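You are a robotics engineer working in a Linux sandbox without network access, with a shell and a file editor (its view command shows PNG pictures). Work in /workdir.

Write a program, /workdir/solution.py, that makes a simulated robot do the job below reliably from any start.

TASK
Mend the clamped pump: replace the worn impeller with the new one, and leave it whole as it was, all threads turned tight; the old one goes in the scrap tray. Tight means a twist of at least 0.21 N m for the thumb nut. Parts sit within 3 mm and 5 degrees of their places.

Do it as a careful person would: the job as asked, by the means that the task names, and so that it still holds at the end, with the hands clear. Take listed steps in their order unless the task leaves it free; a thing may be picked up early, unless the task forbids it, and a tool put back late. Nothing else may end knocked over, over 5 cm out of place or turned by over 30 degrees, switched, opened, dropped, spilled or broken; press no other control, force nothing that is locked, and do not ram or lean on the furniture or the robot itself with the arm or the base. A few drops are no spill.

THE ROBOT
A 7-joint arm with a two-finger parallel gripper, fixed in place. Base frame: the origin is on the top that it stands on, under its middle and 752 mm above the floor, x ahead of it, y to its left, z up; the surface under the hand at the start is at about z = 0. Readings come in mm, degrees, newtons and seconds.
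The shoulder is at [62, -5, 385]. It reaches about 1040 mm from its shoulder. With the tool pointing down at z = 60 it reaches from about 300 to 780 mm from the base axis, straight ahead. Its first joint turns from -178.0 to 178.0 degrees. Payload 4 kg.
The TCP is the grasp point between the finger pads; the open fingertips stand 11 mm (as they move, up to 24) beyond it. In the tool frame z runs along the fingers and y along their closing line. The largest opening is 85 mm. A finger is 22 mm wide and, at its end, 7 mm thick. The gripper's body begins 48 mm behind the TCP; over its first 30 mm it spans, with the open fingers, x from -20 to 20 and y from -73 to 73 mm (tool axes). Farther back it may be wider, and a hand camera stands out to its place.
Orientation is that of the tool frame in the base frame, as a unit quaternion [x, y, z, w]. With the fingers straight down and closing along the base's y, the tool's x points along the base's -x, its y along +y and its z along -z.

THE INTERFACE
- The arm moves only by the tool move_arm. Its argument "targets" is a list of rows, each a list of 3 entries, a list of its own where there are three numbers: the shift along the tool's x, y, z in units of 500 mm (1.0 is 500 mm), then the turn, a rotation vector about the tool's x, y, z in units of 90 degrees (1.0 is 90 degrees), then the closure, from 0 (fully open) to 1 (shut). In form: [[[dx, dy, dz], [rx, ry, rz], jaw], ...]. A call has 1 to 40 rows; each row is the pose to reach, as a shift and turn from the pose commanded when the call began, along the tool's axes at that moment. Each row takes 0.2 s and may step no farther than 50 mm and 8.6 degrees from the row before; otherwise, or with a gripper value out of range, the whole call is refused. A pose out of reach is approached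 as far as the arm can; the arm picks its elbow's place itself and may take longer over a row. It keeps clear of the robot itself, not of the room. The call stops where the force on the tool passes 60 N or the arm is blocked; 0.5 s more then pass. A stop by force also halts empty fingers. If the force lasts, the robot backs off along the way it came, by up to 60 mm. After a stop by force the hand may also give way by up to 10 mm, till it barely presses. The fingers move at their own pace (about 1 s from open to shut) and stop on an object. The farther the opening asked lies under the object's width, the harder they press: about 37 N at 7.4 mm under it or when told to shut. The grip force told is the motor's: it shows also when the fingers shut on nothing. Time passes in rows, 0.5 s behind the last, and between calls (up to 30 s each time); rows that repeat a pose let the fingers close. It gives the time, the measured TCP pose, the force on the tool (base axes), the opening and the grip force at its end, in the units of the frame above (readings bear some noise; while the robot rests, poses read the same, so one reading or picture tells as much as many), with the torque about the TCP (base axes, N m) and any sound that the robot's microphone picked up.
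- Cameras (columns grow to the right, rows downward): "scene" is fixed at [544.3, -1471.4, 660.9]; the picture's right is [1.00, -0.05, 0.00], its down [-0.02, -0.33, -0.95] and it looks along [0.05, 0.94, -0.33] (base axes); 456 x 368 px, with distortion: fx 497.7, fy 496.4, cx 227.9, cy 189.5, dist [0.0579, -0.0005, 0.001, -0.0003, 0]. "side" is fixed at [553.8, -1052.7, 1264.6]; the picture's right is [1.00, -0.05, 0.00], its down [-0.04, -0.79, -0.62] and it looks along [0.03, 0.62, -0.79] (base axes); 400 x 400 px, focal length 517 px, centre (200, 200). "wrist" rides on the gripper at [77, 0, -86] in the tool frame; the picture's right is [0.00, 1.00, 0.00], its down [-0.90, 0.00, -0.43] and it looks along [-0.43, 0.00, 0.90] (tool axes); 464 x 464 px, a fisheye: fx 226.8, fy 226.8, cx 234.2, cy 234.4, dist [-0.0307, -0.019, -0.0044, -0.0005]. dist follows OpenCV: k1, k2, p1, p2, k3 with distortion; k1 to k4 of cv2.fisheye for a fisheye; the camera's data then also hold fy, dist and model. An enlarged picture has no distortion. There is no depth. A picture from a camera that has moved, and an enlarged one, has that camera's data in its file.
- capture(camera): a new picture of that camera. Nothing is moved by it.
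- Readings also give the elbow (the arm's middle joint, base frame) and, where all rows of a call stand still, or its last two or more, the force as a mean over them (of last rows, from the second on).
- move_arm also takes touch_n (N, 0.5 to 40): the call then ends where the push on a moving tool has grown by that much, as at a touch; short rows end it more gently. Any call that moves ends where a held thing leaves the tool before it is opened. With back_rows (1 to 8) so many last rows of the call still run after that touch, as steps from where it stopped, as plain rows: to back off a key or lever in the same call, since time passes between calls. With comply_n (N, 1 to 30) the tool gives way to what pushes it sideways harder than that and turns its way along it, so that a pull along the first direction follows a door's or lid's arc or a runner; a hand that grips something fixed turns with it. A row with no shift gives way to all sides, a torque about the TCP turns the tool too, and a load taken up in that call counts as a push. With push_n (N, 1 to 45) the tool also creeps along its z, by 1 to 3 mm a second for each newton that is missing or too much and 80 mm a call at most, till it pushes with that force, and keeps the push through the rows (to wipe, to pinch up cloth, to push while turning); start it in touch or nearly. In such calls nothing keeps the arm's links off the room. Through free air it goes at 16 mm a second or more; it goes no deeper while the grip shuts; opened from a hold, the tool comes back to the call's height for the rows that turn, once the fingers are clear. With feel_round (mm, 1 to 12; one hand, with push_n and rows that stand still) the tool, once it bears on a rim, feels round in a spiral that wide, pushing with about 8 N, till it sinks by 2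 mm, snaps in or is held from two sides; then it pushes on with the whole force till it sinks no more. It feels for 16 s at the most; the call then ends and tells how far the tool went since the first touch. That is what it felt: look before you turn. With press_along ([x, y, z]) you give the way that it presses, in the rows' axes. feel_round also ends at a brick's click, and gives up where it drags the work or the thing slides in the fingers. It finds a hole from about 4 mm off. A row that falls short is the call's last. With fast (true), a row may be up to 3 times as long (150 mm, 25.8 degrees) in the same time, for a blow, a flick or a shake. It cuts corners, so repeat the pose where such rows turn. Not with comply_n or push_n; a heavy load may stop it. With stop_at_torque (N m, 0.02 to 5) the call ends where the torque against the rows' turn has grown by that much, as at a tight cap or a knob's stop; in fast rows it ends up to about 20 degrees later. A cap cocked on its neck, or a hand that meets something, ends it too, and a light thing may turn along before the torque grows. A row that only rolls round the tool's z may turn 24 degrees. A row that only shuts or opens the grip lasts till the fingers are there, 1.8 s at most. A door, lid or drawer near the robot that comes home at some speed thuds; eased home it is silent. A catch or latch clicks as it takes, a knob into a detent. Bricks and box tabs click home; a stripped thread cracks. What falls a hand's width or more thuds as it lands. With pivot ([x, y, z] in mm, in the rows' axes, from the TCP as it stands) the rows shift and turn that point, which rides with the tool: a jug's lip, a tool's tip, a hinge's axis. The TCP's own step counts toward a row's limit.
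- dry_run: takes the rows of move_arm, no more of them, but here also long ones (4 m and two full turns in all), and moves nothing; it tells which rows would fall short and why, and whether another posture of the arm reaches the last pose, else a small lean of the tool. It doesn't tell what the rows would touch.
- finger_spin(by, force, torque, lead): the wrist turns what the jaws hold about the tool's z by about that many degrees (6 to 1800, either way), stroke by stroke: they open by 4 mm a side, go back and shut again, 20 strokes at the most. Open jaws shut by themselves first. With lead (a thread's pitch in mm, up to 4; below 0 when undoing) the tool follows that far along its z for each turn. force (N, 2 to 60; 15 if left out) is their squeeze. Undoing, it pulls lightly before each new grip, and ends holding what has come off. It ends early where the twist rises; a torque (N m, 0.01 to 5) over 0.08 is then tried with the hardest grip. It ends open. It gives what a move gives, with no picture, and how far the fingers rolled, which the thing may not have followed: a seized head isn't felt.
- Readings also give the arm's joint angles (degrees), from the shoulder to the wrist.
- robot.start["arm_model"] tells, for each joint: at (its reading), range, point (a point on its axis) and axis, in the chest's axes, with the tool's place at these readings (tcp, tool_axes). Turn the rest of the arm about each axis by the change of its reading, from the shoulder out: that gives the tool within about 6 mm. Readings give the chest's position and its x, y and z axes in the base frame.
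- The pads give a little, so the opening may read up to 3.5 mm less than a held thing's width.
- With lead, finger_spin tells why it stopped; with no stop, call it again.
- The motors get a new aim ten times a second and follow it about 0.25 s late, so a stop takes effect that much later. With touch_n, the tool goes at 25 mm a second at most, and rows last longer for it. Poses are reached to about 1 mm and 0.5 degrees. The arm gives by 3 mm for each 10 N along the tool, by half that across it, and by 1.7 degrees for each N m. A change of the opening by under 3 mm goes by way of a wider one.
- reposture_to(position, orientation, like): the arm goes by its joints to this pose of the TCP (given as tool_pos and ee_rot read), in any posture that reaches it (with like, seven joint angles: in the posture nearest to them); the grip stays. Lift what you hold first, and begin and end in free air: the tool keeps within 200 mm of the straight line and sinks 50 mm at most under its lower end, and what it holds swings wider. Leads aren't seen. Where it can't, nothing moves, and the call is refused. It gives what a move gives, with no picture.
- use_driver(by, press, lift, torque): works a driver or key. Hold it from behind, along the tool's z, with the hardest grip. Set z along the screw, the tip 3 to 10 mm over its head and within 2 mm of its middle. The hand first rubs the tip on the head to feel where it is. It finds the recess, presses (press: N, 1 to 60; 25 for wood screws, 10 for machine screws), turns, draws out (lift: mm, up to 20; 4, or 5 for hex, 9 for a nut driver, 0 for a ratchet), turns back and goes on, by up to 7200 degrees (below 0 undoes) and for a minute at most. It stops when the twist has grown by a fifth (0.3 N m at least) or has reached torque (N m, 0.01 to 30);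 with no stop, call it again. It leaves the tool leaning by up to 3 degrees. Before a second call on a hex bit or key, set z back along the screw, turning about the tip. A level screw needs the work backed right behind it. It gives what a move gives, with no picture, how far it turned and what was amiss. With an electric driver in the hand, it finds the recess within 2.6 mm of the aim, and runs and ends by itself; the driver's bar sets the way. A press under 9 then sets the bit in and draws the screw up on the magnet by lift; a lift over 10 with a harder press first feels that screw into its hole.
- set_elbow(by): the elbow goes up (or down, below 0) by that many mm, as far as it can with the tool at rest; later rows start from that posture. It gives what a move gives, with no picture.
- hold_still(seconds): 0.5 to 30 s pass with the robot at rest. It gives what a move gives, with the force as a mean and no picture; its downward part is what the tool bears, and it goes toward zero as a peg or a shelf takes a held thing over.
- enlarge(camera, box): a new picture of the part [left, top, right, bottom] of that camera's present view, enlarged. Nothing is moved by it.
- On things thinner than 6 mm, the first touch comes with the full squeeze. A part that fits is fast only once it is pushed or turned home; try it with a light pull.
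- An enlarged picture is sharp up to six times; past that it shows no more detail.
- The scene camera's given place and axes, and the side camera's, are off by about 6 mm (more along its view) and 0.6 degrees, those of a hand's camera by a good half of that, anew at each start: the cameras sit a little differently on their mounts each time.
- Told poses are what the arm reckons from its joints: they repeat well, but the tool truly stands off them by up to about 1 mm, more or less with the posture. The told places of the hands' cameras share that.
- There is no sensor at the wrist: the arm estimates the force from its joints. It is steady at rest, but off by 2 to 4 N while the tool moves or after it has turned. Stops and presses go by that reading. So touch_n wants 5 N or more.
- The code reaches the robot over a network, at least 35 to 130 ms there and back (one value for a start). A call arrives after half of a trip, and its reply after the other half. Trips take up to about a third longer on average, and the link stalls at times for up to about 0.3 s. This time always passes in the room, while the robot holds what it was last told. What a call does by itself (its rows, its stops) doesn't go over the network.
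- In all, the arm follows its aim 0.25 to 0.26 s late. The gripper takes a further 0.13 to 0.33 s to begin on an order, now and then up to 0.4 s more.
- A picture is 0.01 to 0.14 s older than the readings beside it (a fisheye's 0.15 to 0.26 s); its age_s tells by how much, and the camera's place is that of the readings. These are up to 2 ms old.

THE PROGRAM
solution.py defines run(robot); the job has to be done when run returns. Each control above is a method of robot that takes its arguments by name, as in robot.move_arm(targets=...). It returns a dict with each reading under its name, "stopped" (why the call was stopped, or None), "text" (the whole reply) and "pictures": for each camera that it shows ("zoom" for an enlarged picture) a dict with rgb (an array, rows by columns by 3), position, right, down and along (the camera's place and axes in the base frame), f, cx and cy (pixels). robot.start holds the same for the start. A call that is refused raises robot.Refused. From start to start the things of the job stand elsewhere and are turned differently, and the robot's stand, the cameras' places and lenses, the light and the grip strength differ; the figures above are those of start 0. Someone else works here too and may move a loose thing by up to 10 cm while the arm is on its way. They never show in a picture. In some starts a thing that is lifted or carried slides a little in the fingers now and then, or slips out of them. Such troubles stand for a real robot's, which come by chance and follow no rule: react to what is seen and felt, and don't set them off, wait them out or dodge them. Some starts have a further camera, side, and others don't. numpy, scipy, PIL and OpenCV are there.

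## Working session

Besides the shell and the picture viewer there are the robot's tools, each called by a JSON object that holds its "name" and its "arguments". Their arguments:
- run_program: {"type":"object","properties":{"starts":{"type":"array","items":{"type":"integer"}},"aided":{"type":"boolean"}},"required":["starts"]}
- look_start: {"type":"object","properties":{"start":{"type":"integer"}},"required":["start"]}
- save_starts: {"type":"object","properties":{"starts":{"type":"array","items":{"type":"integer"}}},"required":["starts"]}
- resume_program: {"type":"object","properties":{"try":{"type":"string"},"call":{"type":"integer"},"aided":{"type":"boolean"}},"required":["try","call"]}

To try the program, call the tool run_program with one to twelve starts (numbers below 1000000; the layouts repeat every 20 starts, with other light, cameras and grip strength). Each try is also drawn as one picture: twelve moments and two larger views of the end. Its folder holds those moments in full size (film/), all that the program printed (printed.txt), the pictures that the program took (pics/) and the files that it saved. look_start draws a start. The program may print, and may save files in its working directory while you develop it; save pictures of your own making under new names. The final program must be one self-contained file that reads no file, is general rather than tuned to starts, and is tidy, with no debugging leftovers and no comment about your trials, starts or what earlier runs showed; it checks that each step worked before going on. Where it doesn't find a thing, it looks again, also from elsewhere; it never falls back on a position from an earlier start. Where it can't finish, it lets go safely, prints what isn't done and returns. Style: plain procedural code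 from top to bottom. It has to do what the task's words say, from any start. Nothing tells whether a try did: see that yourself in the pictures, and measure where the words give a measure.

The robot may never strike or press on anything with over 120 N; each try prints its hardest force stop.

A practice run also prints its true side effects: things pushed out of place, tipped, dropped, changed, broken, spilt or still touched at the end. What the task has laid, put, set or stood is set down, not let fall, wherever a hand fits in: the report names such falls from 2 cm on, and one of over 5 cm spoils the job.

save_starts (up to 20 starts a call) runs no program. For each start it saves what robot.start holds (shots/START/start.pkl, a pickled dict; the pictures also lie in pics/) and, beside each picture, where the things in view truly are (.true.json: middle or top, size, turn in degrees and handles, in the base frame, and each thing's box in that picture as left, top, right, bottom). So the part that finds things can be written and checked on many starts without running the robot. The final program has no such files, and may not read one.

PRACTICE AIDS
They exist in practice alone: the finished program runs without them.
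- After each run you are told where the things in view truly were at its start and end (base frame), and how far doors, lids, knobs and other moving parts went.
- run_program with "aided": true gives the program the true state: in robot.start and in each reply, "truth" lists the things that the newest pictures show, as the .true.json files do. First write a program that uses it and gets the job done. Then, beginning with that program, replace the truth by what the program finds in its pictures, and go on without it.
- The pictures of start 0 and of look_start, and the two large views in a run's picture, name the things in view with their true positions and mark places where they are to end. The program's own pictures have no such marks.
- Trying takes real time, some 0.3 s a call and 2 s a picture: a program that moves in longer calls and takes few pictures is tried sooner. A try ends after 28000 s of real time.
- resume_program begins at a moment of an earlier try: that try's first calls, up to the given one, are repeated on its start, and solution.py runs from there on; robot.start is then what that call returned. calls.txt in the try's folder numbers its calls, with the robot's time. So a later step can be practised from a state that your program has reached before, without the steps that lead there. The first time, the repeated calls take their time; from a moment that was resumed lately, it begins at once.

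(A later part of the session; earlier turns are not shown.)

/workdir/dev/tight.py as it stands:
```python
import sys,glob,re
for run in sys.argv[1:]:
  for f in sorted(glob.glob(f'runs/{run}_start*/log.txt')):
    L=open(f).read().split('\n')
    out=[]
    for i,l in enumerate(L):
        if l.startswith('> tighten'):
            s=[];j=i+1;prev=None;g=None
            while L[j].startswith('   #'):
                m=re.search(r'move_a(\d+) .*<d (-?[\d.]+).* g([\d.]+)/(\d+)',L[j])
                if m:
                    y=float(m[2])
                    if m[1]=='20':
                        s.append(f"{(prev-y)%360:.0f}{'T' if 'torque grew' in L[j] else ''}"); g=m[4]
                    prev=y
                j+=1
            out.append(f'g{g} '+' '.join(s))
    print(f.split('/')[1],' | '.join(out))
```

{"name": "run_program", "arguments": {"starts": [1016,1017,1018,1019,1020,1021,1022,1023,1025,1030,1031,1035], "aided": true}}

```text
start 1016: the program ran to its end; ended at 676 s after 315 calls; force stops 0; side effects: none; picture: runs/037_start1016/film.png
truly, at the start (base frame, mm): new impeller middle [602.0, 259.0, 12.0], turned -143.0 degrees; strainer cover middle [470.0, 265.0, 196.0], turned 0.0 degrees; thumb nut middle [416.0, 265.0, 212.0], turned 0.0 degrees; thumb nut middle [524.0, 265.0, 212.0], turned 0.0 degrees; scrap tray top [150.0, 300.0, 4.0], turned 0.0 degrees
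truly, at the end (base frame, mm): new impeller middle [470.0, 265.0, 184.0], turned -120.0 degrees; strainer cover middle [470.0, 265.0, 196.0], turned 0.0 degrees; thumb nut middle [416.0, 265.0, 212.0], turned 16.0 degrees; thumb nut middle [524.0, 265.0, 212.0], turned 14.0 degrees; worn impeller middle [151.0, 303.0, 16.0], turned 43.0 degrees; scrap tray top [150.0, 300.0, 4.0], turned 0.0 degrees
The pump is whole with its new impeller, and the worn one is in the scrap tray.
real time 838

start 1017: the program ran to its end; ended at 729 s after 337 calls; force stops 0; side effects: none; picture: runs/037_start1017/film.png
truly, at the start (base frame, mm): new impeller middle [675.0, 159.0, 12.0], turned 95.0 degrees; strainer cover middle [570.0, 265.0, 196.0], turned 0.0 degrees; thumb nut middle [516.0, 265.0, 212.0], turned 0.0 degrees; thumb nut middle [624.0, 265.0, 212.0], turned 0.0 degrees; scrap tray top [250.0, 300.0, 4.0], turned 0.0 degrees
truly, at the end (base frame, mm): new impeller middle [570.0, 265.0, 184.0], turned 120.0 degrees; strainer cover middle [570.0, 265.0, 196.0], turned 0.0 degrees; thumb nut middle [516.0, 265.0, 212.0], turned 15.0 degrees; thumb nut middle [624.0, 265.0, 212.0], turned 12.0 degrees; worn impeller middle [251.0, 301.0, 16.0], turned 28.0 degrees; scrap tray top [250.0, 300.0, 4.0], turned 0.0 degrees; leaflet middle [861.0, 492.0, 133.0], turned 11.0 degrees
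The pump is whole with its new impeller, and the worn one is in the scrap tray.
real time 914

start 1018: the program ran to its end; ended at 717 s after 314 calls; force stops 0; side effects: none; picture: runs/037_start1018/film.png
truly, at the start (base frame, mm): new impeller middle [585.0, 375.0, 12.0], turned 5.0 degrees; strainer cover middle [470.0, 265.0, 196.0], turned 0.0 degrees; thumb nut middle [416.0, 265.0, 212.0], turned 0.0 degrees; thumb nut middle [524.0, 265.0, 212.0], turned 0.0 degrees; scrap tray top [150.0, 300.0, 4.0], turned 0.0 degrees
truly, at the end (base frame, mm): new impeller middle [470.0, 265.0, 184.0], turned -1.0 degrees; strainer cover middle [470.0, 265.0, 196.0], turned 0.0 degrees; thumb nut middle [416.0, 265.0, 212.0], turned 16.0 degrees; thumb nut middle [524.0, 265.0, 212.0], turned 11.0 degrees; worn impeller middle [149.0, 302.0, 16.0], turned 44.0 degrees; scrap tray top [150.0, 300.0, 4.0], turned 0.0 degrees; leaflet middle [701.0, 558.0, 133.0], turned -9.0 degrees
The pump is whole with its new impeller, and the worn one is in the scrap tray.
real time 864

start 1019: the program ran to its end; ended at 980 s after 421 calls; force stops 0; side effects: none; picture: runs/037_start1019/film.png
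truly, at the start (base frame, mm): new impeller middle [580.0, -292.0, 12.0], turned 102.0 degrees; strainer cover middle [520.0, -145.0, 196.0], turned -45.0 degrees; thumb nut middle [482.0, -107.0, 212.0], turned -45.0 degrees; thumb nut middle [558.0, -183.0, 212.0], turned -45.0 degrees; scrap tray top [318.0, 106.0, 4.0], turned -45.0 degrees
truly, at the end (base frame, mm): new impeller middle [520.0, -145.0, 184.0], turned 135.0 degrees; strainer cover middle [520.0, -146.0, 196.0], turned -45.0 degrees; thumb nut middle [482.0, -107.0, 212.0], turned -40.0 degrees; thumb nut middle [558.0, -183.0, 212.0], turned -16.0 degrees; worn impeller middle [328.0, 110.0, 16.0], turned -7.0 degrees; scrap tray top [318.0, 106.0, 4.0], turned -45.0 degrees; leaflet middle [849.0, -66.0, 133.0], turned -41.0 degrees
! screw_on Stuck the second nut is not seated
The pump is whole with its new impeller, and the worn one is in the scrap tray.
real time 1225

start 1020: the program ran to its end; ended at 818 s after 360 calls; force stops 0; side effects: none; picture: runs/037_start1020/film.png
truly, at the start (base frame, mm): new impeller middle [691.0, -397.0, 12.0], turned 92.0 degrees; strainer cover middle [590.0, -216.0, 196.0], turned -45.0 degrees; thumb nut middle [552.0, -177.0, 212.0], turned -45.0 degrees; thumb nut middle [629.0, -254.0, 212.0], turned -45.0 degrees; scrap tray top [389.0, 35.0, 4.0], turned -45.0 degrees
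truly, at the end (base frame, mm): new impeller middle [591.0, -216.0, 184.0], turned 74.0 degrees; strainer cover middle [590.0, -216.0, 196.0], turned -45.0 degrees; thumb nut middle [552.0, -177.0, 212.0], turned -11.0 degrees; thumb nut middle [629.0, -254.0, 212.0], turned -26.0 degrees; worn impeller middle [392.0, 37.0, 16.0], turned -24.0 degrees; scrap tray top [389.0, 35.0, 4.0], turned -45.0 degrees; leaflet middle [973.0, -203.0, 133.0], turned -55.0 degrees
! take_off Slipped the first nut slipped out of the fingers
! take_off Slipped the first nut slipped out of the fingers
The pump is whole with its new impeller, and the worn one is in the scrap tray.
real time 994

start 1021: the program ran to its end; ended at 699 s after 316 calls; force stops 0; side effects: none; picture: runs/037_start1021/film.png
truly, at the start (base frame, mm): new impeller middle [676.0, -303.0, 12.0], turned -18.0 degrees; strainer cover middle [484.0, -180.0, 196.0], turned -45.0 degrees; thumb nut middle [446.0, -142.0, 212.0], turned -45.0 degrees; thumb nut middle [523.0, -218.0, 212.0], turned -45.0 degrees; scrap tray top [283.0, 71.0, 4.0], turned -45.0 degrees
truly, at the end (base frame, mm): new impeller middle [485.0, -180.0, 184.0], turned 14.0 degrees; strainer cover middle [485.0, -180.0, 196.0], turned -45.0 degrees; thumb nut middle [446.0, -142.0, 212.0], turned -31.0 degrees; thumb nut middle [523.0, -218.0, 212.0], turned -25.0 degrees; worn impeller middle [305.0, 63.0, 16.0], turned 0.0 degrees; scrap tray top [283.0, 71.0, 4.0], turned -45.0 degrees
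The pump is whole with its new impeller, and the worn one is in the scrap tray.
real time 884

start 1022: the program ran to its end; ended at 919 s after 441 calls; force stops 0; side effects: none; picture: runs/037_start1022/film.png
truly, at the start (base frame, mm): new impeller middle [432.0, -34.0, 12.0], turned -69.0 degrees; strainer cover middle [491.0, 117.0, 196.0], turned -135.0 degrees; thumb nut middle [530.0, 155.0, 212.0], turned -135.0 degrees; thumb nut middle [453.0, 78.0, 212.0], turned -135.0 degrees; scrap tray top [742.0, 318.0, 4.0], turned -135.0 degrees; leaflet middle [512.0, -184.0, 133.0], turned -131.0 degrees
truly, at the end (base frame, mm): new impeller middle [492.0, 116.0, 184.0], turned -75.0 degrees; strainer cover middle [492.0, 117.0, 196.0], turned -135.0 degrees; thumb nut middle [530.0, 155.0, 212.0], turned -120.0 degrees; thumb nut middle [453.0, 78.0, 212.0], turned -126.0 degrees; worn impeller middle [721.0, 311.0, 16.0], turned -154.0 degrees; scrap tray top [742.0, 318.0, 4.0], turned -135.0 degrees; leaflet middle [512.0, -184.0, 133.0], turned -131.0 degrees
! scrap Slipped the worn impeller slipped out of the fingers
! scrap Slipped the worn impeller slipped out of the fingers
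! put_on Slipped the cover slipped out of the fingers
! screw_on Slipped the second nut slipped out of the fingers
The pump is whole with its new impeller, and the worn one is in the scrap tray.
real time 1083

start 1023: the program ran to its end; ended at 913 s after 443 calls; force stops 0; side effects: none; picture: runs/037_start1023/film.png
truly, at the start (base frame, mm): new impeller middle [237.0, -763.0, 12.0], turned -156.0 degrees; strainer cover middle [265.0, -570.0, 196.0], turned -90.0 degrees; thumb nut middle [265.0, -516.0, 212.0], turned -90.0 degrees; thumb nut middle [265.0, -624.0, 212.0], turned -90.0 degrees; scrap tray top [300.0, -250.0, 4.0], turned -90.0 degrees; scrap tray middle [300.0, -250.0, 18.0], turned -90.0 degrees; submersible pump middle [622.0, -281.0, 140.0], turned -86.0 degrees
truly, at the end (base frame, mm): new impeller middle [265.0, -570.0, 184.0], turned -150.0 degrees; strainer cover middle [265.0, -571.0, 196.0], turned -90.0 degrees; thumb nut middle [265.0, -516.0, 212.0], turned -81.0 degrees; thumb nut middle [49.0, -591.0, 14.0], turned -1.0 degrees; worn impeller middle [302.0, -251.0, 16.0], turned -61.0 degrees; scrap tray top [300.0, -250.0, 4.0], turned -90.0 degrees
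! take_off Slipped the second nut slipped out of the fingers
! take_off Slipped the cover slipped out of the fingers
! screw_on Slipped the second nut slipped out of the fingers
! screw_on Stuck the arm was stopped on its way
! recover Stuck the arm was stopped on its way
! recover Stuck the arm was stopped on its way
Stopped: the arm was stopped on its way. Not done: screw on the second nut.
The hand is not clear: the arm was stopped on its way.
real time 1109

start 1025: the program ran to its end; ended at 800 s after 366 calls; force stops 0; side effects: none; picture: runs/037_start1025/film.png
truly, at the start (base frame, mm): new impeller middle [458.0, 626.0, 12.0], turned -4.0 degrees; strainer cover middle [286.0, 520.0, 196.0], turned 45.0 degrees; thumb nut middle [248.0, 482.0, 212.0], turned 45.0 degrees; thumb nut middle [325.0, 558.0, 212.0], turned 45.0 degrees; scrap tray top [228.0, 385.0, 4.0], turned 147.0 degrees
truly, at the end (base frame, mm): new impeller middle [286.0, 520.0, 184.0], turned -15.0 degrees; strainer cover middle [287.0, 520.0, 196.0], turned 45.0 degrees; thumb nut middle [248.0, 482.0, 212.0], turned 50.0 degrees; thumb nut middle [325.0, 558.0, 212.0], turned 119.0 degrees; worn impeller middle [239.0, 367.0, 16.0], turned 19.0 degrees; scrap tray top [228.0, 385.0, 4.0], turned 147.0 degrees; scrap tray middle [228.0, 385.0, 18.0], turned 147.0 degrees; leaflet middle [335.0, 884.0, 133.0], turned 53.0 degrees
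! take_off Slipped the cover slipped out of the fingers
! take_off Slipped the cover slipped out of the fingers
! screw_on Slipped the second nut slipped out of the fingers
The pump is whole with its new impeller, and the worn one is in the scrap tray.
real time 986

start 1030: the program ran to its end; ended at 712 s after 315 calls; force stops 0; side effects: none; picture: runs/037_start1030/film.png
truly, at the start (base frame, mm): new impeller middle [325.0, 287.0, 12.0], turned 137.0 degrees; strainer cover middle [265.0, 430.0, 196.0], turned -90.0 degrees; thumb nut middle [265.0, 484.0, 212.0], turned -90.0 degrees; thumb nut middle [265.0, 376.0, 212.0], turned -90.0 degrees; scrap tray top [300.0, 750.0, 4.0], turned -90.0 degrees
truly, at the end (base frame, mm): new impeller middle [265.0, 430.0, 184.0], turned 150.0 degrees; strainer cover middle [265.0, 431.0, 196.0], turned -90.0 degrees; thumb nut middle [265.0, 484.0, 212.0], turned -80.0 degrees; thumb nut middle [265.0, 376.0, 212.0], turned -78.0 degrees; worn impeller middle [290.0, 730.0, 16.0], turned -90.0 degrees; scrap tray top [300.0, 750.0, 4.0], turned -90.0 degrees
The pump is whole with its new impeller, and the worn one is in the scrap tray.
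real time 906

start 1031: the program ran to its end; ended at 1014 s after 492 calls; force stops 0; side effects: none; picture: runs/037_start1031/film.png
truly, at the start (base frame, mm): new impeller middle [0.0, -421.0, 12.0], turned -98.0 degrees; strainer cover middle [117.0, -491.0, 196.0], turned 135.0 degrees; thumb nut middle [155.0, -530.0, 212.0], turned 135.0 degrees; thumb nut middle [79.0, -453.0, 212.0], turned 135.0 degrees; scrap tray top [318.0, -742.0, 4.0], turned 135.0 degrees
truly, at the end (base frame, mm): new impeller middle [117.0, -492.0, 184.0], turned 15.0 degrees; strainer cover middle [117.0, -492.0, 196.0], turned 135.0 degrees; thumb nut middle [155.0, -530.0, 212.0], turned -118.0 degrees; thumb nut middle [79.0, -453.0, 212.0], turned 152.0 degrees; worn impeller middle [311.0, -722.0, 16.0], turned 140.0 degrees; scrap tray top [318.0, -742.0, 4.0], turned 135.0 degrees; leaflet middle [-231.0, -426.0, 133.0], turned 134.0 degrees
! take_off Slipped the first nut slipped out of the fingers
! put_on Slipped the new impeller slipped out of the fingers
! screw_on Slipped the first nut slipped out of the fingers
The pump is whole with its new impeller, and the worn one is in the scrap tray.
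real time 1209

start 1035: the program ran to its end; ended at 779 s after 362 calls; force stops 0; side effects: none; picture: runs/037_start1035/film.png
truly, at the start (base frame, mm): new impeller middle [654.0, -497.0, 12.0], turned 128.0 degrees; strainer cover middle [590.0, -216.0, 196.0], turned -45.0 degrees; thumb nut middle [552.0, -177.0, 212.0], turned -45.0 degrees; thumb nut middle [629.0, -254.0, 212.0], turned -45.0 degrees; scrap tray top [389.0, 35.0, 4.0], turned -45.0 degrees; submersible pump middle [639.0, 242.0, 140.0], turned -41.0 degrees; scrap tray middle [389.0, 35.0, 18.0], turned -45.0 degrees; submersible pump middle [563.0, 339.0, 140.0], turned -51.0 degrees
truly, at the end (base frame, mm): new impeller middle [591.0, -216.0, 184.0], turned 135.0 degrees; strainer cover middle [591.0, -215.0, 196.0], turned -45.0 degrees; thumb nut middle [552.0, -177.0, 212.0], turned -36.0 degrees; thumb nut middle [629.0, -254.0, 212.0], turned -34.0 degrees; worn impeller middle [391.0, 36.0, 16.0], turned -30.0 degrees; scrap tray top [389.0, 35.0, 4.0], turned -45.0 degrees; leaflet middle [947.0, -316.0, 133.0], turned -48.0 degrees
The pump is whole with its new impeller, and the worn one is in the scrap tray.
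real time 943
```

```bash
cd /workdir && python3 dev/audit.py 037; python3 dev/tight.py 037; tail -75 runs/037_start1023/log.txt | grep -v refine | cut -c1-330
```

```text
037_start1016 Fmax (13.3, '#69', 'take_off (first nut)') {'look_for': 4, 'examine': 0, 'pick_up': 6, 'park': 3, 'slide_on': 4, 'draw_off': 8, 'tq': 5, 'touch': 5}
037_start1017 Fmax (14.9, '#54', 'take_off (first nut)') {'look_for': 5, 'examine': 0, 'pick_up': 6, 'park': 3, 'slide_on': 4, 'draw_off': 8, 'tq': 4, 'touch': 4}
      put_on (cover) take_hold False
037_start1018 Fmax (13.1, '#66', 'take_off (first nut)') {'look_for': 4, 'examine': 0, 'pick_up': 6, 'park': 3, 'slide_on': 4, 'draw_off': 8, 'tq': 4, 'touch': 6}
037_start1019 Fmax (11.3, '#65', 'take_off (first nut)') {'look_for': 5, 'examine': 1, 'pick_up': 6, 'park': 3, 'slide_on': 5, 'draw_off': 9, 'tq': 6, 'touch': 6}
      ! screw_on Stuck the second nut is not seated
037_start1020 Fmax (13.4, '#146', 'take_off (second nut)') {'look_for': 6, 'examine': 1, 'pick_up': 7, 'park': 4, 'slide_on': 4, 'draw_off': 10, 'tq': 5, 'touch': 5}
      ! take_off Slipped the first nut slipped out of the fingers
      ! take_off Slipped the first nut slipped out of the fingers
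037_start1021 Fmax (12.7, '#62', 'take_off (first nut)') {'look_for': 4, 'examine': 0, 'pick_up': 6, 'park': 3, 'slide_on': 4, 'draw_off': 8, 'tq': 4, 'touch': 6}
037_start1022 Fmax (15.2, '#118', 'take_off (second nut)') {'look_for': 9, 'examine': 2, 'pick_up': 11, 'park': 4, 'slide_on': 6, 'draw_off': 13, 'tq': 5, 'touch': 9}
      ! scrap Slipped the worn impeller slipped out of the fingers
      ! scrap Slipped the worn impeller slipped out of the fingers
      ! put_on Slipped the cover slipped out of the fingers
      ! screw_on Slipped the second nut slipped out of the fingers
037_start1023 Fmax (9.4, '#303', 'screw_on (first nut)') {'look_for': 12, 'examine': 7, 'pick_up': 11, 'park': 7, 'slide_on': 4, 'draw_off': 13, 'tq': 2, 'touch': 7}
      ! take_off Slipped the second nut slipped out of the fingers
      take_off (second nut) take_hold False
      ! take_off Slipped the cover slipped out of the fingers
      put_on (new impeller) check_grip False
      ! screw_on Slipped the second nut slipped out of the fingers
      screw_on (second nut) #421  out of reach, approached as far as the arm can: row 21 (row 21: joint
      ! screw_on Stuck the arm was stopped on its way
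      recover (second nut) #431  out of reach, approached as far as the arm can: row 21 (row 21: joint
      ! recover Stuck the arm was stopped on its way
      recover (second nut) #441  out of reach, approached as far as the arm can: row 21 (row 21: joint
      ! recover Stuck the arm was stopped on its way
      recover (second nut) #443  out of reach, approached as far as the arm can: row 4 (row 4: joint 7
037_start1025 Fmax (15.5, '#72', 'take_off (first nut)') {'look_for': 7, 'examine': 2, 'pick_up': 9, 'park': 4, 'slide_on': 5, 'draw_off': 11, 'tq': 4, 'touch': 4}
      ! take_off Slipped the cover slipped out of the fingers
      ! take_off Slipped the cover slipped out of the fingers
      ! screw_on Slipped the second nut slipped out of the fingers
037_start1030 Fmax (12.3, '#77', 'take_off (first nut)') {'look_for': 5, 'examine': 0, 'pick_up': 6, 'park': 3, 'slide_on': 4, 'draw_off': 8, 'tq': 4, 'touch': 5}
037_start1031 Fmax (12.6, '#116', 'take_off (second nut)') {'look_for': 12, 'examine': 4, 'pick_up': 14, 'park': 10, 'slide_on': 5, 'draw_off': 16, 'tq': 4, 'touch': 10}
      ! take_off Slipped the first nut slipped out of the fingers
      ! put_on Slipped the new impeller slipped out of the fingers
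      ! screw_on Slipped the first nut slipped out of the fingers
      screw_on (first nut) check_grip False
037_start1035 Fmax (11.5, '#242', 'put_on (cover)') {'look_for': 5, 'examine': 0, 'pick_up': 7, 'park': 4, 'slide_on': 4, 'draw_off': 10, 'tq': 4, 'touch': 8}
      put_on (new impeller) take_hold False
037_start1016 g46 180 8T 13T | g46 180T 8T 9T
037_start1017 g36 180 5T 7T | g36 180 24T 180 2T
037_start1018 g41 180 13T 11T | g42 180 9T 13T
037_start1019 g40 180 10T 17T | g40 180 2T 7T | g40 180 4T 4T
037_start1020 g47 180 1T 57T 2T | g47 180 11T 10T
037_start1021 g36 180 1T 4T | g36 180 8T 3T
037_start1022 g39 180 10T 72T 11T | g38 180 10T 10T
037_start1023 g38 180 3T 2T
037_start1025 g45 180 9T 11T | g45 180 180 6T 1T
037_start1030 g45 180 16T 21T | g45 180 10T 9T
037_start1031 g38 180 7T 10T | g38 180 8T 11T
037_start1035 g48 180 9T 8T | g48 180 1T 3T
   #403 move_a1 t=835.6 ([34.0 -579.6 48.1] <d -46.1 t-30.1,-23.4>) F[0.4 0.0 0.0] Tz0.02 g43.9/0 q[-116, 61, -11, 103, 79, -23, -16] ez588 
   #404 move_a8 t=837.8 ([42.8 -591.5 29.2] <d -46.6 t-30.4,-23.1>) F[-0.1 -1.0 0.7] Tz0.09 g43.9/0 q[-114, 64, -11, 101, 75, -23, -14] ez571 
= lower (([42.7 -591.1 29.5] <d -46.3 t-30.3,-23.2>) 10) -> -0.44
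   #405 move_a1 t=839.2 ([42.7 -591.4 29.4] <d -46.6 t-30.4,-23.1>) F[-0.4 -0.6 0.9] Tz0.03 g28.1/38 q[-114, 64, -11, 101, 75, -23, -14] ez571 
= take_hold (second nut ([56.1 -607.1 13.6] <u -43.9 t-65.2,-59.1>) 27.70) -> True
> draw_off (15.00) #405 t=839.2 real=1035
   #406 move_a4 t=840.6 ([42.6 -590.8 44.8] <d -46.6 t-30.4,-23.1>) F[1.1 1.2 -0.9] Tz-0.25 g28.1/38 q[-115, 62, -12, 102, 78, -22, -16] ez584 
> park () #406 t=840.6 real=1037
= free_spot (second nut 300) -> [40.0 -590.0 0.0]
= placing_hand ([40.0 -590.0 0.0]) -> ([46.3 -596.4 28.3] <d -47.5 t18.9,20.6>)
   #407 move_a15 t=844.6 ([46.0 -596.9 83.4] <d -47.3 t18.8,21.2>) F[-0.2 -1.1 -2.3] Tz-0.03 g28.1/38 q[-70, 81, 49, 36, 152, -91, -132] ez443 
   #408 move_a1 t=845.4 ([45.8 -596.7 83.1] <d -47.4 t18.8,20.9>) F[0.3 -1.0 -2.1] Tz0.0 g28.1/38 q[-70, 81, 49, 37, 152, -91, -132] ez444 
= fit_freely (pic409 nut list21 8) -> ([29.5 -585.6 70.0] <d -46.0 t-16.9,-14.2>)
= check_grip () -> True
= grip ([-10.7 3.7 20.8] <u -0.6 t1.4,50.1>) part ([29.5 -585.6 70.0] <d -46.0 t-16.9,-14.2>) [('thumb nut', [265.0, -516.0, 212.0], -81.0, 0), ('thumb nut', [39.0, -590.0, 66.0], -19.0, 24)]
= placing_hand ([40.0 -590.0 0.0]) -> ([43.5 -577.0 36.7] <d -91.9 t-40.0,0.3>)
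   #410 move_a16 t=850.5 ([43.9 -576.7 91.3] <d -92.2 t-39.9,0.5>) F[0.7 0.8 -1.1] Tz0.02 g28.1/38 q[-118, 62, -38, 118, 149, 41, -130] ez589 
> put_down (([43.5 -577.0 36.7] <d -91.9 t-40.0,0.3>) [40.0 -590.0 0.0] 4.50) #410 t=850.5 real=1051
   #411 move_a21 t=855.3 ([43.5 -577.3 29.4] <d -92.0 t-40.0,0.5>) F[-0.9 -1.4 0.2] Tz-0.05 g28.1/38 q[-118, 72, -37, 116, 155, 46, -131] ez522 
= lower (([43.5 -577.0 36.7] <d -91.9 t-40.0,0.3>) 7) -> -7.26
   #412 move_a1 t=856.5 ([43.5 -577.2 28.4] <d -92.2 t-39.9,0.6>) F[-0.3 -0.8 -0.9] Tz-0.11 g42.1/0 q[-118, 72, -37, 116, 155, 47, -131] ez521 
   #413 move_a4 t=857.9 ([43.6 -577.0 83.4] <d -92.2 t-39.9,0.6>) F[-0.8 0.2 -1.2] Tz-0.11 g42.1/0 q[-118, 63, -38, 118, 149, 42, -129] ez580 
> look_for (second nut) #413 t=857.9 real=1058
   #414 move_a13 t=862.1 ([41.7 -504.4 320.5] <d -91.9 t-0.4,-0.2>) F[-2.0 -1.8 -0.9] Tz-0.25 g42.1/0 q[-61, 38, 55, 83, 148, -75, -153] ez713 
   #415 move_a1 t=862.8 ([42.0 -504.4 319.9] <d -91.9 t-0.3,-0.2>) F[-1.9 -1.9 -0.6] Tz-0.25 g42.1/0 q[-61, 38, 55, 83, 148, -75, -153] ez713 
= guesses_in (pic416 second nut ([40.0 -582.3 6.5] <u 90.2 t89.9,-0.8>)) -> (([47.1 -592.3 0.0] <u 0.0 t0.0,0.0>))
> examine (second nut ([47.1 -592.3 0.0] <u 0.0 t0.0,0.0>)) #417 t=862.8 real=1065
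   #418 move_a20 t=868.2 ([36.7 -593.6 124.2] <d 9.1 t0.2,0.1>) F[-0.5 -1.6 -1.1] Tz-0.17 g85.3/0 q[-80, 57, 25, 73, 155, -56, -62] ez613 
   #419 move_a1 t=869.0 ([37.1 -593.5 124.2] <d 8.9 t0.2,0.1>) F[-1.2 -1.5 -1.2] Tz-0.13 g85.3/0 q[-80, 57, 25, 73, 155, -56, -62] ez613 
   #421 move_a29 t=874.4 ([51.0 -593.8 123.5] <d -128.8 t-0.2,0.2>) F[-3.6 -1.2 -1.4] Tz-0.26 g85.3/0 q[-59, 86, 95, 74, 93, -96, -175] ez409 out of reach, approached as far as the arm can: row 21 (row 21: joint 7 at its end (1 is at the shoulder); short by 1.0 mm and 7.0 degrees)
! examine Stuck the arm was stopped on its way
! look_for Stuck the arm was stopped on its way
! put_down Stuck the arm was stopped on its way
! park Stuck the arm was stopped on its way
! screw_on Stuck the arm was stopped on its way
> recover (second nut) #421 t=874.4 real=1075
   #422 move_a1 t=875.2 ([50.9 -593.9 123.7] <d -128.8 t-0.1,-0.0>) F[-2.9 -0.9 -1.3] Tz-0.23 g85.3/0 q[-59, 86, 95, 74, 93, -96, -175] ez409 
   #423 move_a5 t=876.9 ([53.0 -593.6 163.1] <d -128.3 t-0.3,0.0>) F[-1.9 -0.8 -1.8] Tz-0.21 g85.3/0 q[-59, 82, 96, 73, 96, -98, -175] ez434 
> look_for (second nut) #423 t=876.9 real=1077
   #424 move_a10 t=879.6 ([41.2 -506.3 321.1] <d -92.5 t0.1,-0.1>) F[-0.9 -0.7 -1.5] Tz-0.09 g85.3/0 q[-53, 62, 98, 82, 117, -101, -133] ez578 
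   #425 move_a1 t=880.4 ([41.3 -506.2 321.3] <d -92.5 t0.1,-0.1>) F[-1.7 -0.7 -0.7] Tz-0.05 g85.3/0 q[-53, 62, 98, 82, 117, -101, -133] ez578 
= guesses_in (pic426 second nut ([40.0 -582.3 6.5] <u 90.2 t89.9,-0.8>)) -> (([48.6 -591.9 0.0] <u 0.0 t0.0,0.0>))
> examine (second nut ([48.6 -591.9 0.0] <u 0.0 t0.0,0.0>)) #427 t=880.4 real=1082
   #428 move_a20 t=885.8 ([38.0 -592.7 123.4] <d 9.3 t0.2,-0.1>) F[0.8 -0.1 -1.3] Tz-0.04 g85.3/0 q[-61, 76, 78, 74, 107, -83, -38] ez480 
   #429 move_a1 t=886.5 ([38.3 -592.7 123.5] <d 9.1 t0.1,-0.1>) F[0.8 -0.8 -1.4] Tz-0.07 g85.3/0 q[-61, 76, 78, 74, 107, -83, -38] ez480 
   #431 move_a29 t=891.6 ([52.8 -593.7 123.4] <d -128.6 t0.3,0.1>) F[-1.6 -1.4 -2.1] Tz-0.11 g85.3/0 q[-59, 85, 94, 74, 94, -95, -176] ez414 out of reach, approached as far as the arm can: row 21 (row 21: joint 7 at its end (1 is at the shoulder); short by 0.0 mm and 7.0 degrees)
! examine Stuck the arm was stopped on its way
! look_for Stuck the arm was stopped on its way
! recover Stuck the arm was stopped on its way
> recover (second nut) #431 t=891.6 real=1089
   #432 move_a1 t=892.4 ([52.8 -593.7 123.5] <d -128.6 t0.2,0.1>) F[-1.7 -1.9 -2.4] Tz-0.14 g85.3/0 q[-59, 85, 94, 74, 94, -95, -176] ez414 
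   #433 move_a5 t=894.7 ([52.8 -594.1 163.0] <d -128.0 t0.2,0.2>) F[-1.9 -1.1 -1.0] Tz-0.17 g85.3/0 q[-59, 83, 97, 73, 95, -99, -175] ez429 
> look_for (second nut) #433 t=894.7 real=1092
   #434 move_a10 t=898.1 ([42.9 -504.8 319.4] <d -92.1 t0.2,-0.0>) F[-1.3 -1.5 -1.7] Tz-0.13 g85.3/0 q[-52, 62, 99, 83, 117, -101, -132] ez576 
   #435 move_a1 t=899.7 ([42.7 -504.8 319.4] <d -92.1 t0.2,-0.0>) F[-1.0 -1.5 -2.0] Tz-0.13 g85.3/0 q[-52, 62, 99, 83, 117, -101, -132] ez576 
= guesses_in (pic436 second nut ([40.0 -582.3 6.5] <u 90.2 t89.9,-0.8>)) -> (([48.1 -590.8 0.0] <u 0.0 t0.0,0.0>))
> examine (second nut ([48.1 -590.8 0.0] <u 0.0 t0.0,0.0>)) #437 t=899.7 real=1098
   #438 move_a20 t=905.1 ([38.3 -592.4 124.4] <d 8.7 t-0.1,-0.0>) F[0.5 -1.9 -0.3] Tz-0.2 g85.3/0 q[-61, 76, 78, 75, 107, -82, -38] ez482 
   #439 move_a1 t=905.9 ([38.5 -592.4 124.7] <d 8.6 t-0.2,-0.0>) F[0.4 -3.1 -0.5] Tz-0.16 g85.3/0 q[-61, 76, 78, 75, 107, -82, -38] ez482 
   #441 move_a29 t=910.8 ([52.4 -592.7 124.3] <d -128.9 t-0.0,-0.3>) F[-2.2 -1.1 -0.7] Tz-0.18 g85.3/0 q[-59, 84, 92, 74, 95, -94, -175] ez420 out of reach, approached as far as the arm can: row 21 (row 21: joint 7 at its end (1 is at the shoulder); short by 0.0 mm and 7.0 degrees)
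! examine Stuck the arm was stopped on its way
! look_for Stuck the arm was stopped on its way
! recover Stuck the arm was stopped on its way
Stopped: the arm was stopped on its way. Not done: screw on the second nut.
> withdraw () #441 t=910.8 real=1107
   #442 move_a1 t=911.6 ([52.4 -592.9 124.6] <d -128.8 t-0.0,-0.3>) F[-1.8 -1.0 -0.5] Tz-0.23 g85.3/0 q[-59, 84, 92, 74, 95, -94, -175] ez420 
   #443 move_a5 t=913.0 ([54.8 -591.7 172.1] <d -128.4 t-0.2,-0.1>) F[-2.3 -1.0 -1.4] Tz-0.36 g85.3/0 q[-58, 81, 96, 74, 97, -98, -176] ez444 out of reach, approached as far as the arm can: row 4 (row 4: joint 7 at its end (1 is at the shoulder); short by 17.0 mm and 1.0 degrees)
The hand is not clear: the arm was stopped on its way.
```

```bash
cd /workdir && n=$(grep -n "! confirm_seat" runs/037_start1019/log.txt | head -1 | cut -d: -f1); sed -n "$((n-22)),$((n+22))p" runs/037_start1019/log.txt | cut -c1-200; grep "calibrate\|= mount\|fit_upright.*nut.*204\|fit_upright.* 172" runs/037_start1019/log.txt | cut -c1-250
```

```text
   #304 move_a7 t=689.1 ([558.4 -183.3 230.4] <d 47.6 t0.3,-0.0>) F[-2.5 0.6 1.9] Tz0.41 g27.5/39 q[-54, 64, -77, 82, 62, 82, 25] ez577 
   #305 move_a4 t=691.2 ([558.4 -183.9 231.7] <d 90.2 t-0.1,0.1>) F[0.6 0.1 -0.1] Tz0.19 g38.8/0 q[-54, 68, -84, 82, 68, 88, 64] ez546 
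   #306 move_a1 t=692.8 ([559.4 -184.2 231.8] <d 90.0 t-0.1,-0.1>) F[4.2 -0.2 -0.4] Tz0.05 g27.5/40 q[-54, 68, -84, 82, 68, 88, 64] ez547 
   #307 move_a20 t=694.0 ([559.2 -184.0 231.7] <d 82.9 t-0.3,-0.2>) F[3.0 -1.5 -0.6] Tz-0.19 g27.5/40 q[-54, 67, -83, 82, 67, 87, 57] ez552 stopped in row 4: the torque grew by the amount asked; the c
   #308 move_a7 t=696.1 ([558.7 -182.6 231.4] <d 43.7 t0.0,-0.4>) F[1.0 -1.1 0.7] Tz0.15 g27.5/39 q[-54, 64, -77, 82, 62, 82, 20] ez578 
   #309 move_a1 t=697.5 ([558.7 -182.6 231.4] <d 43.2 t0.0,-0.4>) F[1.0 -0.8 1.1] Tz0.0 g41.5/0 q[-54, 63, -77, 82, 62, 82, 20] ez579 
> confirm_seat (second nut ([558.6 -184.5 204.0] <u 0.0 t0.0,0.0>)) #309 t=697.5 real=910
   #310 move_a4 t=698.9 ([558.4 -182.4 266.9] <d 43.2 t0.0,-0.4>) F[2.4 -0.5 -0.5] Tz0.0 g41.5/0 q[-54, 61, -79, 80, 60, 85, 22] ez594 
   #311 move_a1 t=699.6 ([558.5 -182.7 267.0] <d 43.2 t0.0,-0.4>) F[2.0 -1.0 -0.6] Tz0.11 g41.5/0 q[-54, 61, -79, 80, 60, 86, 22] ez594 
  . refine pic312 nut (([559.1 -183.0 203.8] <u 4.8 t-0.0,-0.0>) 0.78)
  . refine pic312 ? (([558.9 -184.3 206.8] <u 4.8 t-4.6,2.7>) 0.31)
= fit_upright (pic312 nut [558.6 -184.5 204.0] 6) -> ([559.2 -182.9 204.0] <u 4.8 t0.0,0.0>)
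   #313 move_a2 t=701.1 ([516.4 -220.0 275.0] <d 39.9 t-0.1,-0.3>) F[0.6 0.3 0.1] Tz0.0 g41.5/0 q[-62, 59, -81, 84, 59, 85, 21] ez605 
   #314 move_a1 t=701.9 ([516.6 -219.7 275.1] <d 39.9 t-0.2,-0.1>) F[0.9 -0.1 0.3] Tz0.04 g41.5/0 q[-62, 59, -81, 84, 59, 85, 21] ez604 
  . refine pic315 nut (([559.4 -183.2 204.0] <u -1.4 t-0.0,0.0>) 0.68)
  . refine pic315 ? (([558.7 -184.0 202.5] <u -1.8 t1.1,0.8>) 0.34)
= fit_upright (pic315 nut [558.6 -184.5 204.0] 6) -> ([559.4 -183.2 204.0] <u -1.4 t0.0,0.0>)
   #316 move_a18 t=706.4 ([549.6 -129.3 274.9] <d -80.3 t0.2,0.0>) F[0.6 -0.4 1.4] Tz-0.08 g41.5/0 q[-45, 45, -55, 84, 38, 71, -96] ez684 
   #317 move_a1 t=707.2 ([549.6 -129.8 274.9] <d -80.2 t0.2,0.0>) F[0.3 -0.2 1.2] Tz-0.1 g41.5/0 q[-45, 45, -56, 84, 38, 71, -96] ez684 
  . refine pic318 nut (([559.4 -183.4 204.0] <u 2.0 t0.1,0.0>) 0.66)
  . refine pic318 ? (([560.1 -182.4 203.4] <u 2.4 t2.9,-2.9>) 0.43)
= fit_upright (pic318 nut [558.6 -184.5 204.0] 6) -> ([559.4 -183.5 204.0] <u 2.0 t0.0,0.0>)
! confirm_seat Stuck the second nut is not seated
! screw_on Stuck the second nut is not seated
> recover (second nut) #318 t=707.2 real=921
   #319 move_a1 t=708.7 ([549.5 -129.8 274.8] <d -80.2 t0.2,0.0>) F[0.4 -0.7 1.3] Tz-0.12 g49.6/0 q[-45, 45, -56, 84, 38, 71, -96] ez684 
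   #320 move_a5 t=710.2 ([549.0 -130.0 315.0] <d -80.2 t0.2,0.0>) F[0.1 -1.5 -0.8] Tz0.03 g49.6/0 q[-45, 42, -56, 80, 35, 76, -93] ez699 
> look_for (second nut) #320 t=710.2 real=923
   #321 move_a1 t=711.2 ([549.1 -130.0 314.6] <d -80.2 t0.2,0.0>) F[0.7 -1.1 -0.8] Tz0.01 g49.6/0 q[-45, 43, -56, 80, 35, 76, -93] ez698 
   #322 move_a1 t=711.9 ([549.1 -130.1 314.6] <d -80.3 t0.2,0.0>) F[0.8 -1.2 -1.0] Tz-0.01 g49.6/0 q[-45, 42, -56, 80, 35, 76, -93] ez698 
= guesses_in (pic323 second nut ([558.6 -184.5 204.0] <u 0.0 t0.0,0.0>)) -> (([559.5 -182.9 204.0] <u 0.0 t0.0,0.0>))
> examine (second nut ([559.5 -182.9 204.0] <u 0.0 t0.0,0.0>)) #323 t=711.9 real=926
   #324 move_a23 t=717.8 ([558.4 -193.3 328.3] <d 80.0 t0.1,-0.1>) F[0.7 0.1 0.8] Tz0.12 g85.3/0 q[-54, 61, -88, 72, 62, 97, 60] ez594 
   #325 move_a1 t=718.6 ([558.2 -193.2 327.9] <d 79.9 t0.0,0.0>) F[0.3 0.0 0.2] Tz0.04 g85.3/0 q[-54, 61, -88, 72, 62, 97, 60] ez594 
   #327 move_a29 t=725.2 ([564.2 -174.4 328.2] <d -120.3 t-0.1,0.1>) F[-2.1 0.6 -0.2] Tz-0.01 g85.3/0 q[-44, 42, -49, 73, 31, 78, -124] ez699 
   #328 move_a1 t=726.0 ([564.3 -174.3 328.2] <d -120.0 t-0.2,0.0>) F[-2.6 0.6 0.1] Tz-0.1 g85.3/0 q[-44, 42, -49, 73, 31, 78, -124] ez699 
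   #330 move_a15 t=729.8 ([550.2 -179.7 327.6] <d -20.1 t-0.2,-0.2>) F[1.3 -1.6 1.8] Tz0.14 g85.3/0 q[-53, 51, -72, 76, 48, 86, -35] ez657 
   #331 move_a1 t=730.6 ([550.3 -179.4 327.6] <d -20.4 t-0.1,-0.1>) F[1.8 -1.7 2.0] Tz0.06 g85.3/0 q[-53, 51, -72, 76, 48, 86, -35] ez657 
= fit_silhouettes ((pic326 pic329 pic332) nut [559.5 -182.9 204.0] ((impeller ([327.8 110.4 4.0] <u 52.8 t0.0,0.0>)) (impeller ([520.6 -146.2 172.0] <u 14.5 t0.0,0.0>)) (nut ([482.5 -107.9 204.0] <u 0
  . refine pic326 nut (([559.4 -183.4 203.0] <u -99.1 t1.1,-0.0>) 0.68)
  . refine pic326 ? (([559.6 -179.1 209.0] <u -99.0 t11.6,0.6>) 0.28)
  . refine pic326 nut (([559.5 -183.7 202.7] <u -99.1 t0.5,-0.3>) 0.66)
  . refine pic326 ? (([558.5 -184.1 205.6] <u -99.2 t-4.1,4.1>) 0.28)
= fit_freely (pic326 nut (([559.5 -181.3 203.3] <u -99.1 t13.5,0.3>) ([559.5 -183.2 203.1] <u -99.1 t-0.0,0.0>)) 8) -> ([559.4 -183.4 203.0] <u -99.1 t1.1,-0.0>)
= examine  -> ([559.4 -183.4 203.0] <u -99.1 t1.1,-0.0>)
= calibrate ((pic7 pic11 pic15 pic19) ([523.0 -147.8 172.0] <u 135.0 t0.0,0.0>)) -> ([520.6 -146.2 172.0] <u 134.8 t0.0,0.0>)
= mount [-0.3  -3.75 -0.57 -0.26 -0.05  0.22]
= fit_upright (pic144 impeller [520.6 -146.2 172.0] 5) -> ([521.0 -145.5 172.0] <u 14.5 t0.0,0.0>)
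= fit_upright (pic179 impeller [520.6 -146.2 172.0] 6) -> ([521.1 -145.3 172.0] <u 15.3 t0.0,0.0>)
= fit_upright (pic199 cover [520.6 -146.2 172.0] 6) -> ([520.4 -145.8 172.0] <u 74.8 t0.0,0.0>)
= fit_upright (pic252 nut [482.5 -107.9 204.0] 6) -> ([482.5 -106.1 204.0] <u -3.0 t0.0,0.0>)
= fit_upright (pic255 nut [482.5 -107.9 204.0] 6) -> ([482.8 -106.6 204.0] <u -1.4 t0.0,0.0>)
= fit_upright (pic258 nut [482.5 -107.9 204.0] 6) -> ([483.0 -106.8 204.0] <u 0.0 t0.0,0.0>)
= fit_upright (pic312 nut [558.6 -184.5 204.0] 6) -> ([559.2 -182.9 204.0] <u 4.8 t0.0,0.0>)
= fit_upright (pic315 nut [558.6 -184.5 204.0] 6) -> ([559.4 -183.2 204.0] <u -1.4 t0.0,0.0>)
= fit_upright (pic318 nut [558.6 -184.5 204.0] 6) -> ([559.4 -183.5 204.0] <u 2.0 t0.0,0.0>)
= fit_upright (pic413 nut [558.6 -184.5 204.0] 6) -> ([559.0 -183.1 204.0] <u 3.6 t0.0,0.0>)
= fit_upright (pic416 nut [558.6 -184.5 204.0] 6) -> ([559.3 -183.3 204.0] <u 1.2 t0.0,0.0>)
= fit_upright (pic419 nut [558.6 -184.5 204.0] 6) -> ([559.4 -183.9 204.0] <u -0.8 t0.0,0.0>)
```

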